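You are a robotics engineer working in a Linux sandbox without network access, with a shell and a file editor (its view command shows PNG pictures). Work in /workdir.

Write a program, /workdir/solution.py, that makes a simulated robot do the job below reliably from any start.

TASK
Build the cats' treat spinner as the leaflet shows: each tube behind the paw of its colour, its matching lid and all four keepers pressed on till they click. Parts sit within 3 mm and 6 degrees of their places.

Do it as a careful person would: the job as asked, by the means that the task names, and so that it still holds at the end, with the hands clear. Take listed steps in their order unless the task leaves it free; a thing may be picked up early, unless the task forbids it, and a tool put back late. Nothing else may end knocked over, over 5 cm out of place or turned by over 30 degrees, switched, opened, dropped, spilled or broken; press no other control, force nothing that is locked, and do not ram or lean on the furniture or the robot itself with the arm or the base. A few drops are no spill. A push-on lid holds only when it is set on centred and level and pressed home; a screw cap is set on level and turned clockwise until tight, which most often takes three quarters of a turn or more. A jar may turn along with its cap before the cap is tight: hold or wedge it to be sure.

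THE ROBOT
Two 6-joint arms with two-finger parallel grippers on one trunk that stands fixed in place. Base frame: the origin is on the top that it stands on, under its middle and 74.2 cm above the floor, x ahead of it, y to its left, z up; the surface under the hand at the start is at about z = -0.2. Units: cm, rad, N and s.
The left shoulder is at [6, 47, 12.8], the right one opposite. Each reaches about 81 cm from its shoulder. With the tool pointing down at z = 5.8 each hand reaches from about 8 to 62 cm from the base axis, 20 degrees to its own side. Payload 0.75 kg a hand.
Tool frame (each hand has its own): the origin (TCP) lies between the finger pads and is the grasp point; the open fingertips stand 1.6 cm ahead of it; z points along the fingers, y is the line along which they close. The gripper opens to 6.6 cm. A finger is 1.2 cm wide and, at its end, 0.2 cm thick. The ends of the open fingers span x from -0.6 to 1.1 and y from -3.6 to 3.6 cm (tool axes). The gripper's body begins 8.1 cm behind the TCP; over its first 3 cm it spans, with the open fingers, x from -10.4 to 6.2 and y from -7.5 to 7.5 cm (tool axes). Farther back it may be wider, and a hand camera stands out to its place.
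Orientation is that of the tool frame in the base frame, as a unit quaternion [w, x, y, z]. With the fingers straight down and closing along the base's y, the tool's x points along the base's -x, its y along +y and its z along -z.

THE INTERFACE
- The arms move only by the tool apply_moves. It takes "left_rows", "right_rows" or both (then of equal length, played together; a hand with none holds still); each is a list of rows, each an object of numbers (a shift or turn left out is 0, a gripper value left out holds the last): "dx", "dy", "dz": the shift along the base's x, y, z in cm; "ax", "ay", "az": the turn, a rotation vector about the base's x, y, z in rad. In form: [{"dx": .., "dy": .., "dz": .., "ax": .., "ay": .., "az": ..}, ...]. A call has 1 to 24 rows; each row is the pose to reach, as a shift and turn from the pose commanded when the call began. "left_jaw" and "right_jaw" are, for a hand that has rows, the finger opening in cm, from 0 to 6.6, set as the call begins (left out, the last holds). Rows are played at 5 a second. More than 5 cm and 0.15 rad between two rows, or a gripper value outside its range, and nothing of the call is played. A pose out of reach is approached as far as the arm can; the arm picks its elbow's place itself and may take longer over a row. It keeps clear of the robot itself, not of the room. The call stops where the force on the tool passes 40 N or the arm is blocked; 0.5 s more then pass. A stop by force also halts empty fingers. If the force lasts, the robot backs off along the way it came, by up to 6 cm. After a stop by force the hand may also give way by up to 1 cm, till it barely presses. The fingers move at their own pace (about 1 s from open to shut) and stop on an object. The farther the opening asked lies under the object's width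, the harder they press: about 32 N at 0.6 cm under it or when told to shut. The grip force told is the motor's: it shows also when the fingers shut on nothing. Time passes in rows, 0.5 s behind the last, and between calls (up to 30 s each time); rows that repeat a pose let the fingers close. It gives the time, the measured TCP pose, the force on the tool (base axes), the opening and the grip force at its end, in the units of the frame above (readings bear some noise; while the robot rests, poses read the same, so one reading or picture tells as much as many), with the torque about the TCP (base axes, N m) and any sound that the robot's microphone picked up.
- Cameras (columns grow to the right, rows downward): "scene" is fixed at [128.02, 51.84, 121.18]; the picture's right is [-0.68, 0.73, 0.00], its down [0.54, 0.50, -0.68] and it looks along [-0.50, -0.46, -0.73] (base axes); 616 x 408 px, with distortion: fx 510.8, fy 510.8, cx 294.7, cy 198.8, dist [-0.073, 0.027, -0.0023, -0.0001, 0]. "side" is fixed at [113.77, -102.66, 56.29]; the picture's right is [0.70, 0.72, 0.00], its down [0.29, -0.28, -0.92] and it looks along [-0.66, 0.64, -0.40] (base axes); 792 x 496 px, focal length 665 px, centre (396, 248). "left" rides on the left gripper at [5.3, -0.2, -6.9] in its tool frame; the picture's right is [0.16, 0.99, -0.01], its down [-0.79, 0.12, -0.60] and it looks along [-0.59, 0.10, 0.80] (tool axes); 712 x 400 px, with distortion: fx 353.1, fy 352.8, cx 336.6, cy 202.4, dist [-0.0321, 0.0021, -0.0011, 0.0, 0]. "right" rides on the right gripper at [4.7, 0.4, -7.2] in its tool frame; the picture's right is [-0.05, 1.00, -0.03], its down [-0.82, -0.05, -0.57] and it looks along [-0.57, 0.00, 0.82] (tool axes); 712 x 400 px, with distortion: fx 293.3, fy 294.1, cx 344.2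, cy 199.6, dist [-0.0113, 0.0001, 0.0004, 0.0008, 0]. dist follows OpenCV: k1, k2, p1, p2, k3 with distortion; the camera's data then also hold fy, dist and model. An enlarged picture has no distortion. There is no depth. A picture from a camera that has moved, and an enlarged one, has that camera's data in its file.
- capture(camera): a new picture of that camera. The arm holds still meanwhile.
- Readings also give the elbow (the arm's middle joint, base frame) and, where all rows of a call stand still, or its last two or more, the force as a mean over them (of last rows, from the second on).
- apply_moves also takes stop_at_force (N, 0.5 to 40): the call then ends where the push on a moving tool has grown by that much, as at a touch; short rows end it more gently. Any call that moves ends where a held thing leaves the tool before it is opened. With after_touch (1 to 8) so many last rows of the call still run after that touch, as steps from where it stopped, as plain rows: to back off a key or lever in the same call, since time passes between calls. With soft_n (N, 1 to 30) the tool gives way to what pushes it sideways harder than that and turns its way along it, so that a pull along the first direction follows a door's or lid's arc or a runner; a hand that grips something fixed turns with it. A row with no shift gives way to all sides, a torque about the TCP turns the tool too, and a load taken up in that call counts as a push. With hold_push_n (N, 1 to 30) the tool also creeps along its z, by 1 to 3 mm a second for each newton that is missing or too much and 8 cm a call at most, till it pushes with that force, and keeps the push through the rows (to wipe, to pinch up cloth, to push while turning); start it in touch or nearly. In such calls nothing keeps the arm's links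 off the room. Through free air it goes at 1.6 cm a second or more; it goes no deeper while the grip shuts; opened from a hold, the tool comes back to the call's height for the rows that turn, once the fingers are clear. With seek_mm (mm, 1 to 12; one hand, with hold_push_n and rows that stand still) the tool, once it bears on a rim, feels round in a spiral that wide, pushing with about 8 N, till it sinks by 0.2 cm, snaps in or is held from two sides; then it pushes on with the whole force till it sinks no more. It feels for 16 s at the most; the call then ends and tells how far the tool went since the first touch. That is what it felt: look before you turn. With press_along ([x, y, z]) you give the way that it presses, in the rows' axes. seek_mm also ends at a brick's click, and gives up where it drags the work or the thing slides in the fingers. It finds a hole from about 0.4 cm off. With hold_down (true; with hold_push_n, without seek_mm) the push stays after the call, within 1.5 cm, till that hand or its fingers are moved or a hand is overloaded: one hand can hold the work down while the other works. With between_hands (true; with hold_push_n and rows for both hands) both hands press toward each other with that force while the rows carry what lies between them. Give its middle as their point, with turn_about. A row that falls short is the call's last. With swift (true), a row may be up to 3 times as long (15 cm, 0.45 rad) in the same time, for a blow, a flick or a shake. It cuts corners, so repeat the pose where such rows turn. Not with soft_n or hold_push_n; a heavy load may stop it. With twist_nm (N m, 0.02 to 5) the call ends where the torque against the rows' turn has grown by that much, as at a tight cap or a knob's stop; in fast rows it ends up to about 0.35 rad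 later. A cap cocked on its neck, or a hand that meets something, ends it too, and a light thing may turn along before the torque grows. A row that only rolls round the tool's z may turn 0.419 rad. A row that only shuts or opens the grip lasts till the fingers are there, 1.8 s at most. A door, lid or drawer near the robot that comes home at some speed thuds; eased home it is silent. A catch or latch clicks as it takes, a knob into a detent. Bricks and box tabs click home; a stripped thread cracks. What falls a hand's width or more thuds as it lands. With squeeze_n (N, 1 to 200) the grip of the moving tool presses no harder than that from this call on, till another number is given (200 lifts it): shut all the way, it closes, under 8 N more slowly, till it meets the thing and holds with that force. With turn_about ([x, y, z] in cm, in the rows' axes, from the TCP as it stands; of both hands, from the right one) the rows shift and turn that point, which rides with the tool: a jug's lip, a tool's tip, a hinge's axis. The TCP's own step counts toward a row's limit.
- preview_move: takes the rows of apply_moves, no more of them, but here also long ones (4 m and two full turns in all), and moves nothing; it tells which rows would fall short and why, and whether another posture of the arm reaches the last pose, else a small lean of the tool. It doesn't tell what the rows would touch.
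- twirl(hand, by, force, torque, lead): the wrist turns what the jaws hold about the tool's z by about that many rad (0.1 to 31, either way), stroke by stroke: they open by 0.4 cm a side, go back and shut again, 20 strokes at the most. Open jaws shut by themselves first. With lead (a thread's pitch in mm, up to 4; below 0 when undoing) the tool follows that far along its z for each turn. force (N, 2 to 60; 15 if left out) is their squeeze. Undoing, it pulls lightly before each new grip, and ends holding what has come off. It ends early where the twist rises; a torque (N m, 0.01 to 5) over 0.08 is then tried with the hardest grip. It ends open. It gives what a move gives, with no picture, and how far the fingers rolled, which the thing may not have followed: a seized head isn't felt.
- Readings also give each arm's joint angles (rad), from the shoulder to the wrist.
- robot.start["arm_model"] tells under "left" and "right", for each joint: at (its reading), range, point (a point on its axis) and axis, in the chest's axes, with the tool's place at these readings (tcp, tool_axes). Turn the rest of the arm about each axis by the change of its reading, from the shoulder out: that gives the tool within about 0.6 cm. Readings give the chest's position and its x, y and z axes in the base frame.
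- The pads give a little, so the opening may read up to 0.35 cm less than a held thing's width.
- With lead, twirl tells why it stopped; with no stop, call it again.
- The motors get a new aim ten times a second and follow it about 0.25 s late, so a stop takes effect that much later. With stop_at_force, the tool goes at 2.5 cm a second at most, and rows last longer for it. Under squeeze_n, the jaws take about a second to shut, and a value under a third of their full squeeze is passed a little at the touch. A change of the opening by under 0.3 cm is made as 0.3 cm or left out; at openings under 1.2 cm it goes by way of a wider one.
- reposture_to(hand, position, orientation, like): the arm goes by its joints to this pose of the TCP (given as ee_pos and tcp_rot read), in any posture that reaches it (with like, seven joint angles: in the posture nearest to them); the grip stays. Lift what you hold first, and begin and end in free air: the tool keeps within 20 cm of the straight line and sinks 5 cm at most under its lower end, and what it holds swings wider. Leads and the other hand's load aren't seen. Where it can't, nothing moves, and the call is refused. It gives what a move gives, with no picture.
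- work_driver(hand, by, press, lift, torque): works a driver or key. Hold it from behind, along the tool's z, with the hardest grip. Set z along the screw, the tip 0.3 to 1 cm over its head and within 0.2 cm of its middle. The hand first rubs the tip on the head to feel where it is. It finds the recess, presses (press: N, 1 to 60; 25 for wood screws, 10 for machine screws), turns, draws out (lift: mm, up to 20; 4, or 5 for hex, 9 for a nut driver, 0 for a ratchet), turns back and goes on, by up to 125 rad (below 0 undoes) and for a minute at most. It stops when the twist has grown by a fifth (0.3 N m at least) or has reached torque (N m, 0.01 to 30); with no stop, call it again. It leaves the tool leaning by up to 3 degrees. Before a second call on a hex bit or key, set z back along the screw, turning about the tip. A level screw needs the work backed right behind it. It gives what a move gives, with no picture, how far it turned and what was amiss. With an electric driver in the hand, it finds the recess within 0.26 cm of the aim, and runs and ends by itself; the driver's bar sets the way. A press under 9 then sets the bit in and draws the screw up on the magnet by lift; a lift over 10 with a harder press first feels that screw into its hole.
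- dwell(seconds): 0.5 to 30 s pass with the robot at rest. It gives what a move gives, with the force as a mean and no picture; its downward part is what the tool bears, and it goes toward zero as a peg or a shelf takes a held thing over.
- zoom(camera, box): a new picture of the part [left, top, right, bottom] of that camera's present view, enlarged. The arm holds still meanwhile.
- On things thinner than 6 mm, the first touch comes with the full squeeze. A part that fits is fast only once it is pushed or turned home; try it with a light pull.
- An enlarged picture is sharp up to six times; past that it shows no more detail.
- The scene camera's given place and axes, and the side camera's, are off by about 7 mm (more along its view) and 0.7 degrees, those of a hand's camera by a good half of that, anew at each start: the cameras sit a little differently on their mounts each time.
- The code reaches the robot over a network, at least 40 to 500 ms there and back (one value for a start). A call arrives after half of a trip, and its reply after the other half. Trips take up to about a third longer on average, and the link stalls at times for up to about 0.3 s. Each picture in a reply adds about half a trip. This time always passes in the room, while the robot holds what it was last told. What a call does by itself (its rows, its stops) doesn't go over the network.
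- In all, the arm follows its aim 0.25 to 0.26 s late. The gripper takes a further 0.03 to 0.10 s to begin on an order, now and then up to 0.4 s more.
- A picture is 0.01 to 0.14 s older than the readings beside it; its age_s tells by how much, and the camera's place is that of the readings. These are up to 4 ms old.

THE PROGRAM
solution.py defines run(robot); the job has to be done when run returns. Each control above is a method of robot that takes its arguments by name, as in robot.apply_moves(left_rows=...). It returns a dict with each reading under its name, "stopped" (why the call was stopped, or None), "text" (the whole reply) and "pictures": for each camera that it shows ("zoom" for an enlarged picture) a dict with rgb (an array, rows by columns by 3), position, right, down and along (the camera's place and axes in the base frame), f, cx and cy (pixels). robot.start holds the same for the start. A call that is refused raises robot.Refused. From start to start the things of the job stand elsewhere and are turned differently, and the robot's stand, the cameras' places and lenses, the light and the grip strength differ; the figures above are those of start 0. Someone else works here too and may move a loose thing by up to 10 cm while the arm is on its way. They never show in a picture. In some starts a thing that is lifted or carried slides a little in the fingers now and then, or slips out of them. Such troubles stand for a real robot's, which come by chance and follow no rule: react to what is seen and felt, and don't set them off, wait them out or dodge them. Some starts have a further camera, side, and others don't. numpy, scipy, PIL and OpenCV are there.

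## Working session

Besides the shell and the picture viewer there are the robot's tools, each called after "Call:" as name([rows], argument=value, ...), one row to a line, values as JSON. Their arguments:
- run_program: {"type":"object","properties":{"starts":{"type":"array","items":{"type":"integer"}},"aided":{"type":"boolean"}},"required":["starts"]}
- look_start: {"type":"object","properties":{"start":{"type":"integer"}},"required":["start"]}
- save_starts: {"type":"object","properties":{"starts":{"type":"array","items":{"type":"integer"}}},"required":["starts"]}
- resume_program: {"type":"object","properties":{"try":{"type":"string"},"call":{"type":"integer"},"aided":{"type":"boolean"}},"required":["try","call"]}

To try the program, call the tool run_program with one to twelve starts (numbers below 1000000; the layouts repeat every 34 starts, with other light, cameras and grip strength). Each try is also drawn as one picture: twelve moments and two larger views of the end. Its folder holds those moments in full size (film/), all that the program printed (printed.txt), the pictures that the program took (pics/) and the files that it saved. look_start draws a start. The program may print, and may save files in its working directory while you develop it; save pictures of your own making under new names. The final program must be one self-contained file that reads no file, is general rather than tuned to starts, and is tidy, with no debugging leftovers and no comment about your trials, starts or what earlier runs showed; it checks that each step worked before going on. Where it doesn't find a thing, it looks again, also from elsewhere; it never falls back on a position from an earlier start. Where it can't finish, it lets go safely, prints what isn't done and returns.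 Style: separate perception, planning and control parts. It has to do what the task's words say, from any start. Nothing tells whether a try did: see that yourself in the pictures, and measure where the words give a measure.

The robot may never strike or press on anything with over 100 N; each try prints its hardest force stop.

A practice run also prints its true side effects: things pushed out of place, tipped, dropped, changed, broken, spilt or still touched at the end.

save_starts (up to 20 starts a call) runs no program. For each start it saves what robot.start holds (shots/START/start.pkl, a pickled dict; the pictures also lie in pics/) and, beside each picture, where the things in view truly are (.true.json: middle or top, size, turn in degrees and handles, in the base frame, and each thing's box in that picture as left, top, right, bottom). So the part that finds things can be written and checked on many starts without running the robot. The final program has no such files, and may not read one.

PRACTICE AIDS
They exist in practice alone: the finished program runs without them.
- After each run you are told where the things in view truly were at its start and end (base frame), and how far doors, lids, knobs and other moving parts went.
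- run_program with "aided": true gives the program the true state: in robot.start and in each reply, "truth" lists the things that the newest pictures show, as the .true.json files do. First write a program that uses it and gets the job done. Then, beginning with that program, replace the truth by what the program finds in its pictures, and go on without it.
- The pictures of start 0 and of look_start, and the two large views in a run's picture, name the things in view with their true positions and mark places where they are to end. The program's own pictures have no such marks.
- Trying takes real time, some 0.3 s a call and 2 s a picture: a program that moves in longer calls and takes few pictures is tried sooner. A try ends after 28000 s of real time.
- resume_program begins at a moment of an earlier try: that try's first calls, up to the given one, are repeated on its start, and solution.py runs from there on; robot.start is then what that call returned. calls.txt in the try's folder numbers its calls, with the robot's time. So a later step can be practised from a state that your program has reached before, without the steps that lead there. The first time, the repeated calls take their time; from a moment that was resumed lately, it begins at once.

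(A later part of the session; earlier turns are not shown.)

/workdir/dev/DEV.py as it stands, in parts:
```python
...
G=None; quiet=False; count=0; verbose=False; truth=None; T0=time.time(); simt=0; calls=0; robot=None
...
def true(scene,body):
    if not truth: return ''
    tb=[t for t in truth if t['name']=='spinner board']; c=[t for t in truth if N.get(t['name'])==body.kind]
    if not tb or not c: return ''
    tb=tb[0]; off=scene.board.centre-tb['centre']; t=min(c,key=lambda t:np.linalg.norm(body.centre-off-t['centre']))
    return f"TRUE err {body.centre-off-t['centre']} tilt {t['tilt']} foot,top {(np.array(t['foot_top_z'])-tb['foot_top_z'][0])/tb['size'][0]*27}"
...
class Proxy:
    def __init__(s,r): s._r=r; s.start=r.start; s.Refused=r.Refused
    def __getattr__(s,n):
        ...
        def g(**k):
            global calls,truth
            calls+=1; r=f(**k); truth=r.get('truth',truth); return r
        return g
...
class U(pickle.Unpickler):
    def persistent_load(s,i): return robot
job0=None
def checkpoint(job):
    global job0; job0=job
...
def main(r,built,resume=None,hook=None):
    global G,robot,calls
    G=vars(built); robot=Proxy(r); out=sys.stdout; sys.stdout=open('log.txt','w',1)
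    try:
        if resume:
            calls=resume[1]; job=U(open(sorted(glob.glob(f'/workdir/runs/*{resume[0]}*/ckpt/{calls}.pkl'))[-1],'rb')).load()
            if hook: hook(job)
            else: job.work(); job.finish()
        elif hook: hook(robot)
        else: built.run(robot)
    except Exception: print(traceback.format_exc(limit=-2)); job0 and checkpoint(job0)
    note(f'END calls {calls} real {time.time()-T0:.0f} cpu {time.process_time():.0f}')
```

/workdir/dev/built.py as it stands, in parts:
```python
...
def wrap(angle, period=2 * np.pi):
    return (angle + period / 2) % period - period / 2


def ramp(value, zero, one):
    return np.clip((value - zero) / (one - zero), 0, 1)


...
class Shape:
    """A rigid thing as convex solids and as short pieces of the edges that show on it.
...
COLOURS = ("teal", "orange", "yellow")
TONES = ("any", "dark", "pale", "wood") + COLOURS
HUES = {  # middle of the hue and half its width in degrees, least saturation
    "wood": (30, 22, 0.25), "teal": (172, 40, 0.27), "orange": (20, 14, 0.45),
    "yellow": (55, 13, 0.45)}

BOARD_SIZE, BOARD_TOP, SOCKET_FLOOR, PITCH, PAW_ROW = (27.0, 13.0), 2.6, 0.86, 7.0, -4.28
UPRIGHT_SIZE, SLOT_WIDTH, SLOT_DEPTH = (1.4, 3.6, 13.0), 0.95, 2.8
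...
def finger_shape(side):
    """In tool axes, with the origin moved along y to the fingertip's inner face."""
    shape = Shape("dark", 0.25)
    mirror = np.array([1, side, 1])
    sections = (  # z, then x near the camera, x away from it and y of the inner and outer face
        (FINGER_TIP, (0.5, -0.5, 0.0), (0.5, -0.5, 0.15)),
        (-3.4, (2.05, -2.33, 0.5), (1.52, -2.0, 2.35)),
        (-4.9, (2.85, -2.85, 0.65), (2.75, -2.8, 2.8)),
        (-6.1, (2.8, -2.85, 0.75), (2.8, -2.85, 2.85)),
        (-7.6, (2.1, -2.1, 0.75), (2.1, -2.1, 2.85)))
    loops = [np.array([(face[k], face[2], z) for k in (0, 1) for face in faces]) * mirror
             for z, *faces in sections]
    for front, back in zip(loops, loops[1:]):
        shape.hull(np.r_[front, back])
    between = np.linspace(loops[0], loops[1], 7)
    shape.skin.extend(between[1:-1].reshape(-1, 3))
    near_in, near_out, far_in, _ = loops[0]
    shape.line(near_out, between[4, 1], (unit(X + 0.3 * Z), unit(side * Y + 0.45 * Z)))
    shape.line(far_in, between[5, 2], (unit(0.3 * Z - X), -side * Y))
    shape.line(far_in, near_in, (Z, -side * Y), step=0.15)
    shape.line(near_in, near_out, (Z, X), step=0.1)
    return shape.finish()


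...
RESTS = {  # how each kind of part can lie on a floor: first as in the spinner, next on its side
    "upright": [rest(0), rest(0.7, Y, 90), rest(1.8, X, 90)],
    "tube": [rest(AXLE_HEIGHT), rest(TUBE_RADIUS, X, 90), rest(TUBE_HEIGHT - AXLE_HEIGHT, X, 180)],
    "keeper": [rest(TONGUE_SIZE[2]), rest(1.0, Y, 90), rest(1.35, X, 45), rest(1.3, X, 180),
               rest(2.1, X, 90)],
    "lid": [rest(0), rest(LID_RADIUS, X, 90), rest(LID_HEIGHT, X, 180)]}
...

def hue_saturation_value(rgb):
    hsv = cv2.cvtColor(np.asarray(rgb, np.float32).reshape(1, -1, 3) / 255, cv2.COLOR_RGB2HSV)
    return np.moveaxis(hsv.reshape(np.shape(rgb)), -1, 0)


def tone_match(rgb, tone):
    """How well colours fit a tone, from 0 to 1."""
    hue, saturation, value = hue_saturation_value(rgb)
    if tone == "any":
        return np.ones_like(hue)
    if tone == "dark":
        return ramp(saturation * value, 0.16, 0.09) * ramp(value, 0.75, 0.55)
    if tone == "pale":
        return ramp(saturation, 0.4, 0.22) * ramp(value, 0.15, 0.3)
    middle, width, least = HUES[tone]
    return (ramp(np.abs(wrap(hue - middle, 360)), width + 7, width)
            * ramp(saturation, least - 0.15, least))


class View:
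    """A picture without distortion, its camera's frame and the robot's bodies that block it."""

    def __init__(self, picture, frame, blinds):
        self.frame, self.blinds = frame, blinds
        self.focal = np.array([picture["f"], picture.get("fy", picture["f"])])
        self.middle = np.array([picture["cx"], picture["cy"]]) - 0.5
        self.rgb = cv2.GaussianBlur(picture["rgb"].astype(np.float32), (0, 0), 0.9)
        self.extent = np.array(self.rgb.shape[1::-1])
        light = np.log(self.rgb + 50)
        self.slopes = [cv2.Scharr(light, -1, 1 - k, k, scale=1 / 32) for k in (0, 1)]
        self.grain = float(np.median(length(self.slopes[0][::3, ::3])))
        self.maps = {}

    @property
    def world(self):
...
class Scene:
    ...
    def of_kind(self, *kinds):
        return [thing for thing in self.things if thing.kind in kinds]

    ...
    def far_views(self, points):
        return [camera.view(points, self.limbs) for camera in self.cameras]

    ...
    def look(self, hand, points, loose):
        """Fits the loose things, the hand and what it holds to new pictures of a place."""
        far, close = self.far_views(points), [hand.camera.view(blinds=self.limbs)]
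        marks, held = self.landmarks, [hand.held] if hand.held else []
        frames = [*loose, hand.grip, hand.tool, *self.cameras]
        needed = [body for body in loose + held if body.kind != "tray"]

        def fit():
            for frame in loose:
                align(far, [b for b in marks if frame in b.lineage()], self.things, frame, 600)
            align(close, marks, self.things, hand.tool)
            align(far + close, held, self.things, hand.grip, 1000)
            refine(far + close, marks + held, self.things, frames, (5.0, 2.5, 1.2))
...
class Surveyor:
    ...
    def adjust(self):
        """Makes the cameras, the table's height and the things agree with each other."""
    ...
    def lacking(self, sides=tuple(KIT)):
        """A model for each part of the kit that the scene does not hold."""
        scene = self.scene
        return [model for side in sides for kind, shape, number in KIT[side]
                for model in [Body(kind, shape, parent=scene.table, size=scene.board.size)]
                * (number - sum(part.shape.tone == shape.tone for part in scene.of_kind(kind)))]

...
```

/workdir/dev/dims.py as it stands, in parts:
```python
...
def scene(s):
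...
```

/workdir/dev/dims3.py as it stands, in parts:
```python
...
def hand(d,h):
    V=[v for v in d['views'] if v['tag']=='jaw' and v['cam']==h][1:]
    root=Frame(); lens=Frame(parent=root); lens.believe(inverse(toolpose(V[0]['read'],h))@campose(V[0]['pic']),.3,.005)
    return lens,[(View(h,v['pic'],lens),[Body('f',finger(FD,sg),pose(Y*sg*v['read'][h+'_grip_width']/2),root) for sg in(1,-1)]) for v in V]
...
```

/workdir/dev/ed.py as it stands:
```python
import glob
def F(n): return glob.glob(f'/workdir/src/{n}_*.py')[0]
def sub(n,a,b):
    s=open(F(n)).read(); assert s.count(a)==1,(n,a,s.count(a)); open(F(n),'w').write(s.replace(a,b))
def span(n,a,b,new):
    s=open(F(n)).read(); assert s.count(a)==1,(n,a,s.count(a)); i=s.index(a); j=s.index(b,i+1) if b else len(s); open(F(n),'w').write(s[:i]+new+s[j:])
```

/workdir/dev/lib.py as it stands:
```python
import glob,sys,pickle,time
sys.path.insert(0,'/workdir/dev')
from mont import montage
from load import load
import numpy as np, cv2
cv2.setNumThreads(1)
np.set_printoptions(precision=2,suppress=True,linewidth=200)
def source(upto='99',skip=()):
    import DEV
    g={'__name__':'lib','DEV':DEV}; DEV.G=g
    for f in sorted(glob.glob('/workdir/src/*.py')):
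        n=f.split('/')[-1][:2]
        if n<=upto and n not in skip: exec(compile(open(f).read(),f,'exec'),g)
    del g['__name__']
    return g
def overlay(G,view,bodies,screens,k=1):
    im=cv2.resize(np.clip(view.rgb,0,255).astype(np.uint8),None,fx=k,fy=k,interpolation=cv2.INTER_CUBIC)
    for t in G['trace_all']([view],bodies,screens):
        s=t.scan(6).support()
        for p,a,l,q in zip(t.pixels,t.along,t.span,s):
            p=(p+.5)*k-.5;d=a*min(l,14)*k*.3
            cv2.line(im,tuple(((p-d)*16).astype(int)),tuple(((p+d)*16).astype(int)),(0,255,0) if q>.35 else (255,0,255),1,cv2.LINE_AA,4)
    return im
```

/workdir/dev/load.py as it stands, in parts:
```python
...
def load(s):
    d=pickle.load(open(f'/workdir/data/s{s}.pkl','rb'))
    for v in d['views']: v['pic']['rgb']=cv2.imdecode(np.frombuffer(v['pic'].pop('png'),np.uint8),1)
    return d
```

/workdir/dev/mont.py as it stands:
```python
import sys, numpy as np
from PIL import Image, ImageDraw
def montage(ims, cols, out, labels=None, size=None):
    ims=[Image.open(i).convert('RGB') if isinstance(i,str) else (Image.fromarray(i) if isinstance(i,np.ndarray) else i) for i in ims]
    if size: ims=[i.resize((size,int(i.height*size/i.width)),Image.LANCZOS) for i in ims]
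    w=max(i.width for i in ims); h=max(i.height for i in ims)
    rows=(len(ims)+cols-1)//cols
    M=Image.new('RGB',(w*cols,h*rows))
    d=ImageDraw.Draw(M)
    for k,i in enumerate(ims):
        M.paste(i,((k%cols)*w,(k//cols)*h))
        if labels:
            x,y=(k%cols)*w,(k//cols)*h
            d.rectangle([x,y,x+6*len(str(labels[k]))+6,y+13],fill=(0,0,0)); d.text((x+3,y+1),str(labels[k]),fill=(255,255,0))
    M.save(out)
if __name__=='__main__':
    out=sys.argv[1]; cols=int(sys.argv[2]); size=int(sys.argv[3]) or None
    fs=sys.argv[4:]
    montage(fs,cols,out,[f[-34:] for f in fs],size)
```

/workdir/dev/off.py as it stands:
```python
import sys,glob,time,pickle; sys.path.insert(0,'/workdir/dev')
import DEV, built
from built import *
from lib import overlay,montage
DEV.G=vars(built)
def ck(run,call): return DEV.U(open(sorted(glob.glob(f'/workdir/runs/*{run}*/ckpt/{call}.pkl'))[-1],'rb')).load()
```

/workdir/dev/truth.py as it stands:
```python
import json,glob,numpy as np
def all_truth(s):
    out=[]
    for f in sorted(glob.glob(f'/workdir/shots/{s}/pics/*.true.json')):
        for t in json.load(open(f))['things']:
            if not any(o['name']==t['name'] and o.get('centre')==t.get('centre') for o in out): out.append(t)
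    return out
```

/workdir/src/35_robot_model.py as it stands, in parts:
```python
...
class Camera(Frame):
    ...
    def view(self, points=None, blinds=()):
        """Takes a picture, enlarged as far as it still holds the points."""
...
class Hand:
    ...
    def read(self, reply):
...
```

View /workdir/view/a.png

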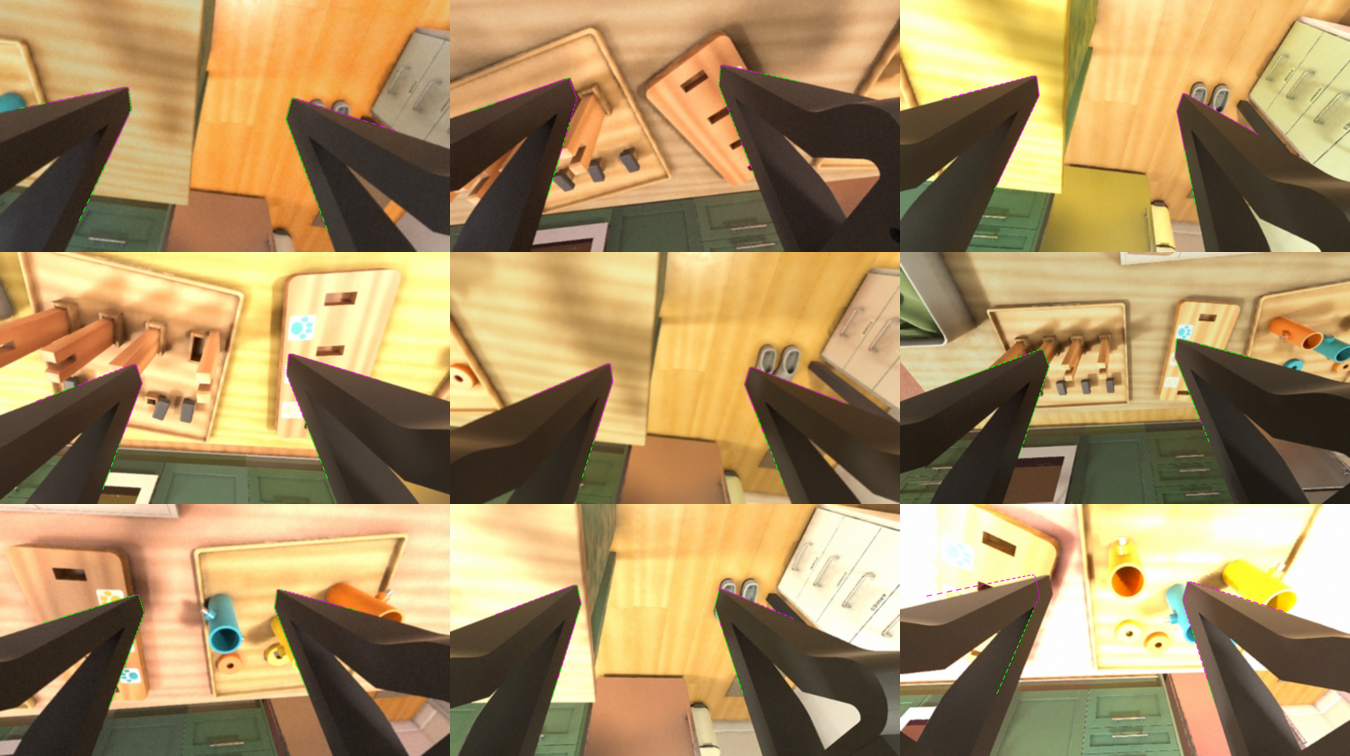

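```bash
cd /workdir/dev; rm ../view/a.png; ./x <<'E'
import json
rows=[]
for n in range(34):
  for c in ('scene','side','left'):
    im=cv2.imread(f'../shots/{n}/pics/000_{c}.png')[...,::-1]; T=json.load(open(f'../shots/{n}/pics/000_{c}.true.json'))['things']
    b=np.array([t['box'] for t in T if t['name'] in('treat tube','tube lid') and 'box' in t])
    if len(b)<5: continue
    l,u=np.maximum(b[:,:2].min(0)-6,0); r,d=b[:,2:].max(0)+6; cr=im[u:d,l:r]; rows.append((np.median(cr.mean(2)),f'{n}{c}',cv2.resize(cr,(200,170),interpolation=cv2.INTER_CUBIC)))
rows.sort(key=lambda r:r[0]); print(len(rows)); rows=rows[:7]+rows[-21:]
montage([r[2] for r in rows],7,'../view/a.png',[r[1] for r in rows])
E
```

```text
83
```

View /workdir/view/a.png

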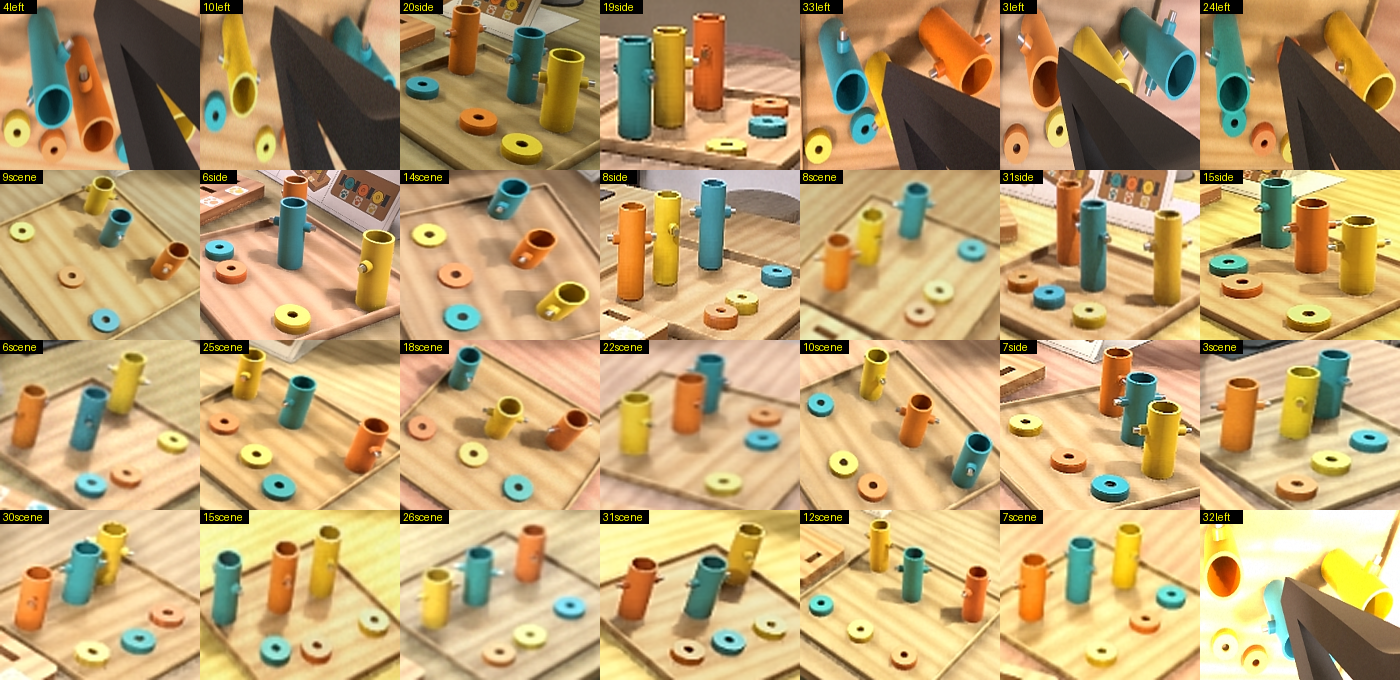

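```bash
cd /workdir; W=190 dev/log 024_start1020 'route|^plan|ckpt|astray|Not done' | sed -n '/GRIP tube/,$p' | sed -E 's/np.float64\((.?\...)[0-9]*\)/\1/g' | head -64; python3 dev/mont.py view/a.png 1 1400 runs/024_start1023/look/0{16,74}.jpg runs/024_start1020/look/0{57,58}.jpg
```

```text
GRIP tube yellow left tilt 24.0 w 3.59 [-.28 -.16 2.92] .28 True
 look 45 c356 t=476 own .04/324 tool [.01 -.44 -.09] tray [.95 .65 .23] tube [.53 .52 .04]
 look 46 c360 t=478 own .03/304 tool [.25 -.3 -.28] tray [.94 .66 .13] tube [.5 .5 .04]
 width 3.33 3.59 open 5.79
 look 47 c367 t=487 own .06/120 tool [.07 .73 -.28] tray [.95 .61 .41] tube [.61 .48 .05]
 WIDE [.76 .11] [.79 .44]
 look 48 c372 t=497 own .54/253 tool [.21 -.28 .43] board [.84 .83 .56] tube [.5 .44 .35]
 part-goal [-.61 -1.63 4.41] [-3.51 .52 -2.16] grip [1.01 -.62 -.49 3.24 1.16 4.92] base lean .0 TRUE err [-.02 .21 .33] tilt 3 foot,top [9.28 19.51]
 look 49 c377 t=501 own .49/262 tool [-.22 .05 -.26] board [.83 .84 .67] tube [.5 .45 .31]
 part-goal [. -.02 3.77] [-.35 .2 .42] grip [1.01 -.61 -.58 3.05 1.53 4.5] base lean .0 TRUE err [-.04 .22 .29] tilt 0 foot,top [8.65 18.77]
 look 50 c381 t=504 own .50/259 tool [-.11 .02 -.14] board [.83 .84 .73] tube [.48 .47 .3]
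 part-goal [. .14 3.6] [.03 -.02 .24] grip [1.01 -.62 -.56 2.97 1.61 4.56] base lean .0 TRUE err [-.07 .19 .32] tilt 1 foot,top [8.44 18.56]
 look 51 c385 t=507 own .52/259 tool [-.06 . -.08] board [.81 .84 .73] tube [.51 .46 .3]
 part-goal [.03 .08 3.59] [.02 -.06 -.02] grip [1.01 -.62 -.55 3.07 1.55 4.63] base lean .0 TRUE err [-.04 .27 .31] tilt 1 foot,top [8.44 18.56]
 look 52 c391 t=514 own .52/297 tool [-.02 -.05 -.03] board [.8 .83 .53] tube [.43 .36 .2]
 part-goal [.09 .01 -.03] [.16 -.03 -.99] grip [1.06 -.61 -.51 3.46 1.51 5.29] base lean .0 TRUE err [-.11 .22 .19] tilt 1 foot,top [4.75 14.87]
 look 53 c397 t=520 own .49/437 tool [-.03 .04 -.14] board [.8 .83 .58] tube [.48 .42 .23]
 RELEASED [7. .04 11.4] .91 TRUE err [-.07 .23 .16] tilt 0 foot,top [4.75 14.77]
GRIP tube orange left tilt 42.0 w 3.59 [.46 .27 3.56] .89 True
 look 54 c401 t=526 own .54/469 tool [-.06 .19 -.24] tray [.89 .74 .2] tube [.69 .67 .64]
 look 55 c405 t=529 own .51/441 tool [-.08 .07 .07] tray [.88 .71 .23] tube [.7 .7 .63]
 width 3.3 3.59 open 5.79
 look 56 c413 t=538 own .45/305 tool [-.04 .03 -.01] tray [.83 .66 .39] tube [.72 .68 .63]
 look 57 c417 t=544 own .49/193 tool [-.26 -.08 -.1] board [.82 .83 .35] tube [.56 .61 .65]
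 part-goal [-.2 .24 4.86] [.21 -.5 -.91] grip [.06 -.64 .03 -3.02 .78 2.39] base lean .0 TRUE err [-.07 .16 .28] tilt 0 foot,top [9.81 19.93]
 look 58 c421 t=547 own .45/208 tool [-.05 -.02 -.02] board [.82 .82 .52] tube [.62 .66 .64]
 part-goal [. .05 3.55] [.09 -.32 .34] grip [.05 -.63 .01 -3.4 .87 2.15] base lean .0 TRUE err [-.05 .12 .28] tilt 1 foot,top [8.44 18.56]
 > 423 552.5 apply_moves {'left_rows': 7} [40.95 -9.36 16.22] F [-3.9, 5.6, -.5] w .0 stopped in row 7 (left hand): the held thing left the tool; the commanded pose is now the measured one
Trouble: the tube has slipped out of the fingers.
GONE tube [41.21 -2.86 10.01] .2
GONE lid [59.71 38.05 -.57] .38
FOUND (array([27.88, -14.12, 2.76]), np.float64(128.0379847983443), 'TRUE err [-13.19 -5.23 -6.77] tilt 9 foot,top [6.54 17.61]') [.50, .49
FOUND None [.36, .32]
FOUND None [.26, .22]
FOUND (array([59.72, 38.01, -.55]), .10, 'TRUE err [.37 1.09 -.04] tilt 0 foot,top [.53 1.79]') [.45, .34]
FOUND None [.34, .31]
FOUND None [.26, .21]
FOUND None [.27, .24]
FOUND None [.34, .32]
FOUND None [.25, .21]
FOUND None [.27, .22]
FOUND None [.36, .33]
FOUND None [.26, .21]
FOUND None [.32, .31]
FOUND None [.26, .21]
FOUND None [.27, .24]
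FOUND None [.34, .32]
FOUND None [.26, .21]
FOUND None [.27, .23]
END calls 853 real 1952 cpu 663
```

View /workdir/view/a.png

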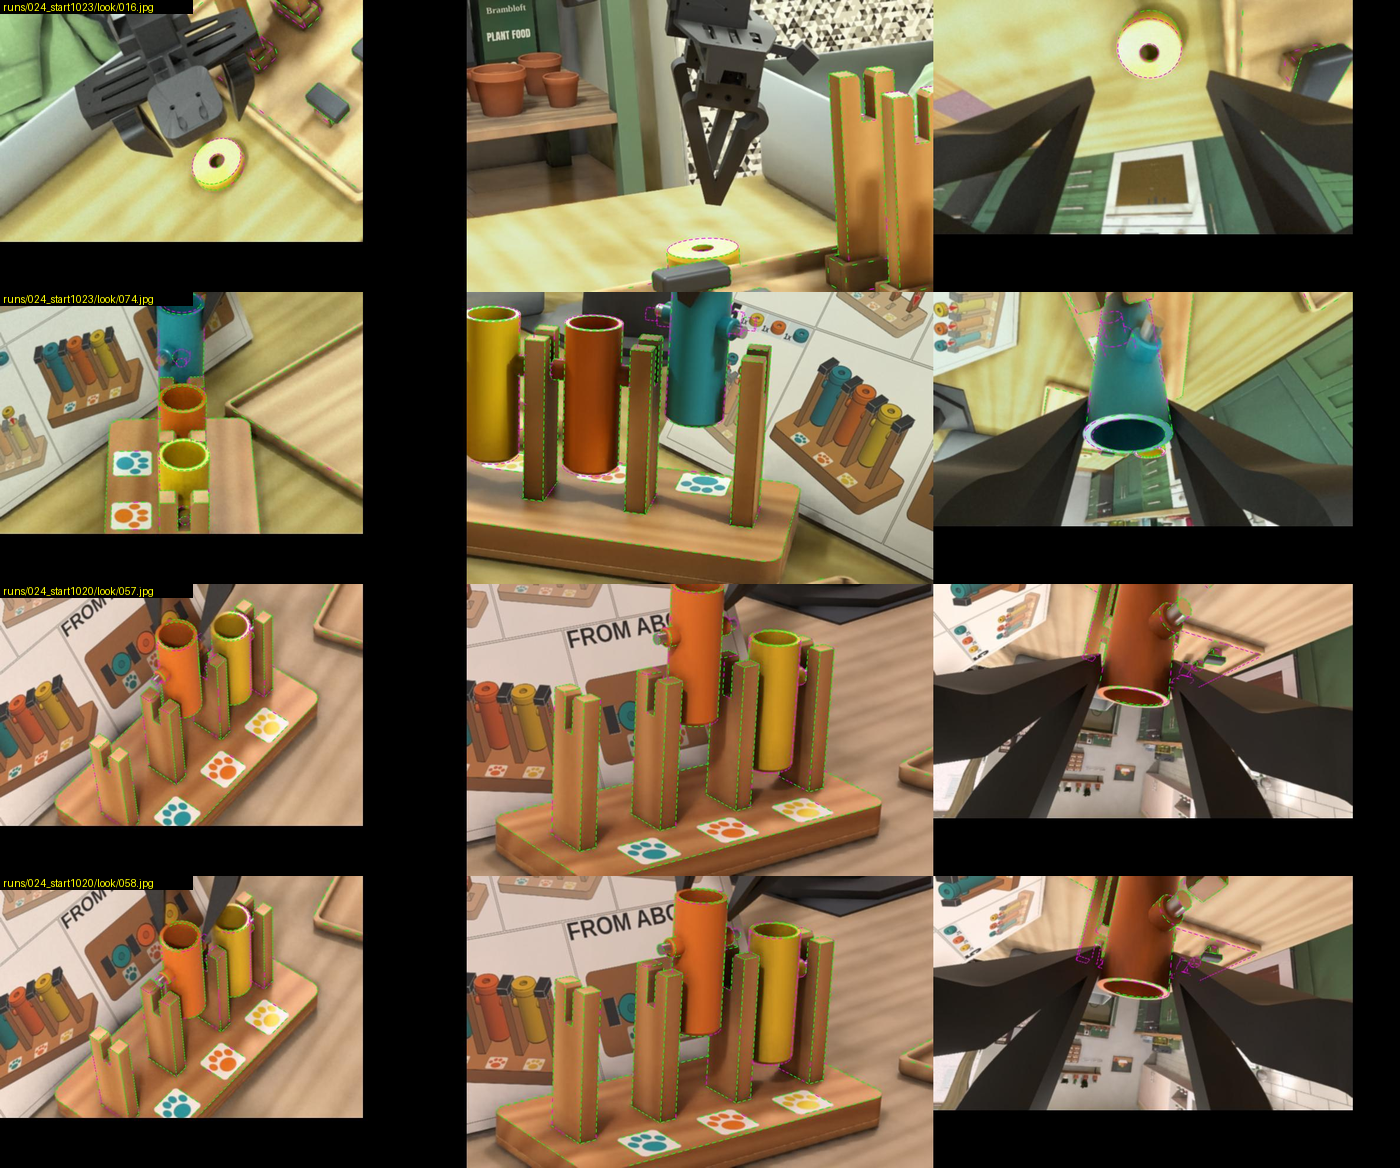

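```bash
cd /workdir/dev; ./x <<'E'
from truth import all_truth
R={}
for n in range(34):
    T=all_truth(n); s=[t for t in T if t['name']=='spinner board'][0]['size'][0]/27
    for t in T: R.setdefault(t['name'],[]).append(np.array(t['size'])/(1 if 'leaf' in t['name'] else s))
for k,v in R.items(): print(k,len(v),np.mean(v,0).round(3),np.std(v,0).round(3))
E
python3 - <<'E'
from ed import *
span(20,'HUES = {','BOARD_SIZE,','''HUES = {  # the range of the hue in degrees, as it is in the shade, and the least saturation
    "wood": (-4, 44, 0.22), "teal": (115, 210, 0.25), "orange": (0, 33, 0.33),
    "yellow": (29, 66, 0.3)}

''')
span(30,'def hue_saturation_value(','class View:','''def hue_saturation_value(rgb):
    """Bright light makes warm colours paler and yellower; the hue is corrected for that."""
    hsv = cv2.cvtColor(np.asarray(rgb, np.float32).reshape(1, -1, 3) / 255, cv2.COLOR_RGB2HSV)
    hue, saturation, value = np.moveaxis(hsv.reshape(np.shape(rgb)), -1, 0)
    return hue + 20 * (saturation - 1), saturation, value


def tone_match(rgb, tone):
    """How well colours fit a tone, from 0 to 1."""
    hue, saturation, value = hue_saturation_value(rgb)
    glare = ramp(value, 0.88, 0.99)
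    if tone == "any":
        return np.ones_like(hue)
    if tone == "dim":
        return ramp(value, 0.85, 0.6)
    if tone == "dark":
        return ramp(saturation * value, 0.22, 0.12) * ramp(value, 0.85, 0.65)
    if tone == "pale":
        return ramp(saturation, 0.45, 0.25) * ramp(value, 0.15, 0.3)
    low, high, least = HUES[tone]
    high, least = high + 12 * glare, least - 0.15 * glare
    outside = np.abs(wrap(hue - (low + high) / 2, 360)) - (high - low) / 2
    return ramp(outside, 6, 0) * ramp(saturation, least - 0.15, least)


''')
sub(20,'TONES = ("any", ','TONES = ("any", "dim", ')
sub(20,'shape = Shape("dark", 0.25)','shape = Shape("dim", 0.25)')
sub(30,'''        self.maps = {}
''','''        self.maps = {}
        DEV.tag(self)
''')
sub(40,'''        far, close = self.far_views(points), [hand.camera.view(blinds=self.limbs)]
''','''        far, close = self.far_views(points), [hand.camera.view(blinds=self.limbs)]
        DEV.record(self, hand, far, close, loose)
''')
sub(40,'''        scene = self.scene
        self.adjust()
        for part in scene.of_kind(*RESTS):''','''        scene = self.scene
        DEV.record(self)
        self.adjust()
        for part in scene.of_kind(*RESTS):''')
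s=open('DEV.py').read()
s=s.replace("            global calls,truth\n","            global calls,truth,zooms\n            zooms+=n=='zoom'\n")
s=s.replace("job0=None\n","""job0=None; zooms=0
def tag(view): view.src=(os.getcwd(),zooms-1)
def record(*things):
    if robot is None: return
    class Q(pickle.Pickler):
        def persistent_id(s,o): return 'robot' if o is robot or (len(things)>1 and isinstance(o,G['PoseErrors'])) else None
    os.makedirs('rec',exist_ok=True); Q(open(f'rec/{count+1}.pkl','wb')).dump((*things,truth))
def pic(d,k):
    import json
    f=sorted(glob.glob(d+'/pics/*_zoom.png'),key=lambda f:int(os.path.basename(f).split('_')[0]))[k]; p=json.load(open(f[:-3]+'json')); p['rgb']=cv2.imread(f)[...,::-1]; return p
def patch(built):
    V=built.View
    def st(s,d): src,frame,blinds=d; V.__init__(s,pic(*src),frame,blinds); s.src=src
    V.__getstate__=lambda s:(s.src,s.frame,s.blinds); V.__setstate__=st
""",1).replace("    G=vars(built); robot=","    patch(built); G=vars(built); robot=")
open('DEV.py','w').write(s)
open('off.py','a').write("""DEV.patch(built)
def rec(run,k): return DEV.U(open(sorted(glob.glob(f'/workdir/runs/*{run}*/rec/{k}.pkl'))[-1],'rb')).load()
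def relook(run,k,prep=None):
    S,h,far,close,loose,DEV.truth=rec(run,k); S.far_views=lambda p:far; h.camera.view=lambda *a,**k:close[0]; h.learn=lambda:0; DEV.looked=lambda *a:0
    prep and prep(S)
    try: S.look(h,None,loose)
    except Trouble as e: print(e)
    return S,h,far+close,loose
""")
E
grep -rn "tone" ../src/*.py | grep -v "^../src/[123]0" | cut -c1-150; rm -rf ../runs/0[01]*/pics ../runs/0[01]*/ckpt ../runs/0[01]*/look ../runs/0[01]*/film
```

```text
../src/40_scene.py:237:                * (number - sum(part.shape.tone == shape.tone for part in scene.of_kind(kind)))]
../src/50_planning.py:20:    tone: str
../src/50_planning.py:40:        return (part.kind, part.shape.tone) == (self.kind, self.tone)
../src/50_planning.py:58:    lids = [Seat("lid", seat.tone, (TUBE_HEIGHT - AXLE_HEIGHT - LID_DEPTH) * Z, seat)
../src/70_skills.py:112:        DEV.note('GRIP', part.kind, part.shape.tone, transfer.side, 'tilt', np.arccos(-transfer.grasp[2, 2]) / DEG, 'w', trans
../src/80_job.py:28:        DEV.note('size', scene.board.size, [s.tone for s in self.seats[4:7]], 'lacking', [m.kind for m in surveyor.lacking()])
../src/80_job.py:183:                print(f"Not done: a {seat.tone} {seat.kind} {state}.")Traceback (most recent call last):
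  File "/workdir/dev/_x5260.py", line 6, in <module>
    for t in T: R.setdefault(t['name'],[]).append(np.array(t['size'])/(1 if 'leaf' in t['name'] else s))
                                                           ~^^^^^^^^
KeyError: 'size'
```

```bash
cd /workdir/dev; ./x <<'E'
from truth import all_truth
R={}
for n in range(34):
    T=[t for t in all_truth(n) if 'size' in t]; s=[t for t in T if t['name']=='spinner board'][0]['size'][0]/27
    for t in T: R.setdefault(t['name'],[]).append(np.array(t['size'])/(1 if 'leaf' in t['name'] else s))
for k,v in R.items(): print(k,len(v),np.mean(v,0).round(3),np.std(v,0).round(3))
E
```

```text
spinner board 34 [27.   12.99  2.6 ] [0.   0.03 0.03]
slotted upright 136 [ 1.41  3.6  12.99] [0.03 0.03 0.03]
treat tube 102 [ 6.88  3.8  10.  ] [0.03 0.03 0.03]
black keeper 136 [2.   4.2  2.89] [0.03 0.03 0.03]
tube lid 102 [4.5  4.5  1.31] [0.03 0.03 0.03]
treat spinner leaflet 19 [40.04 18.35 25.29] [0.86 0.39 0.55]
treat spinner tray 5 [29.23 29.23  2.15] [0.42 0.42 0.34]
```

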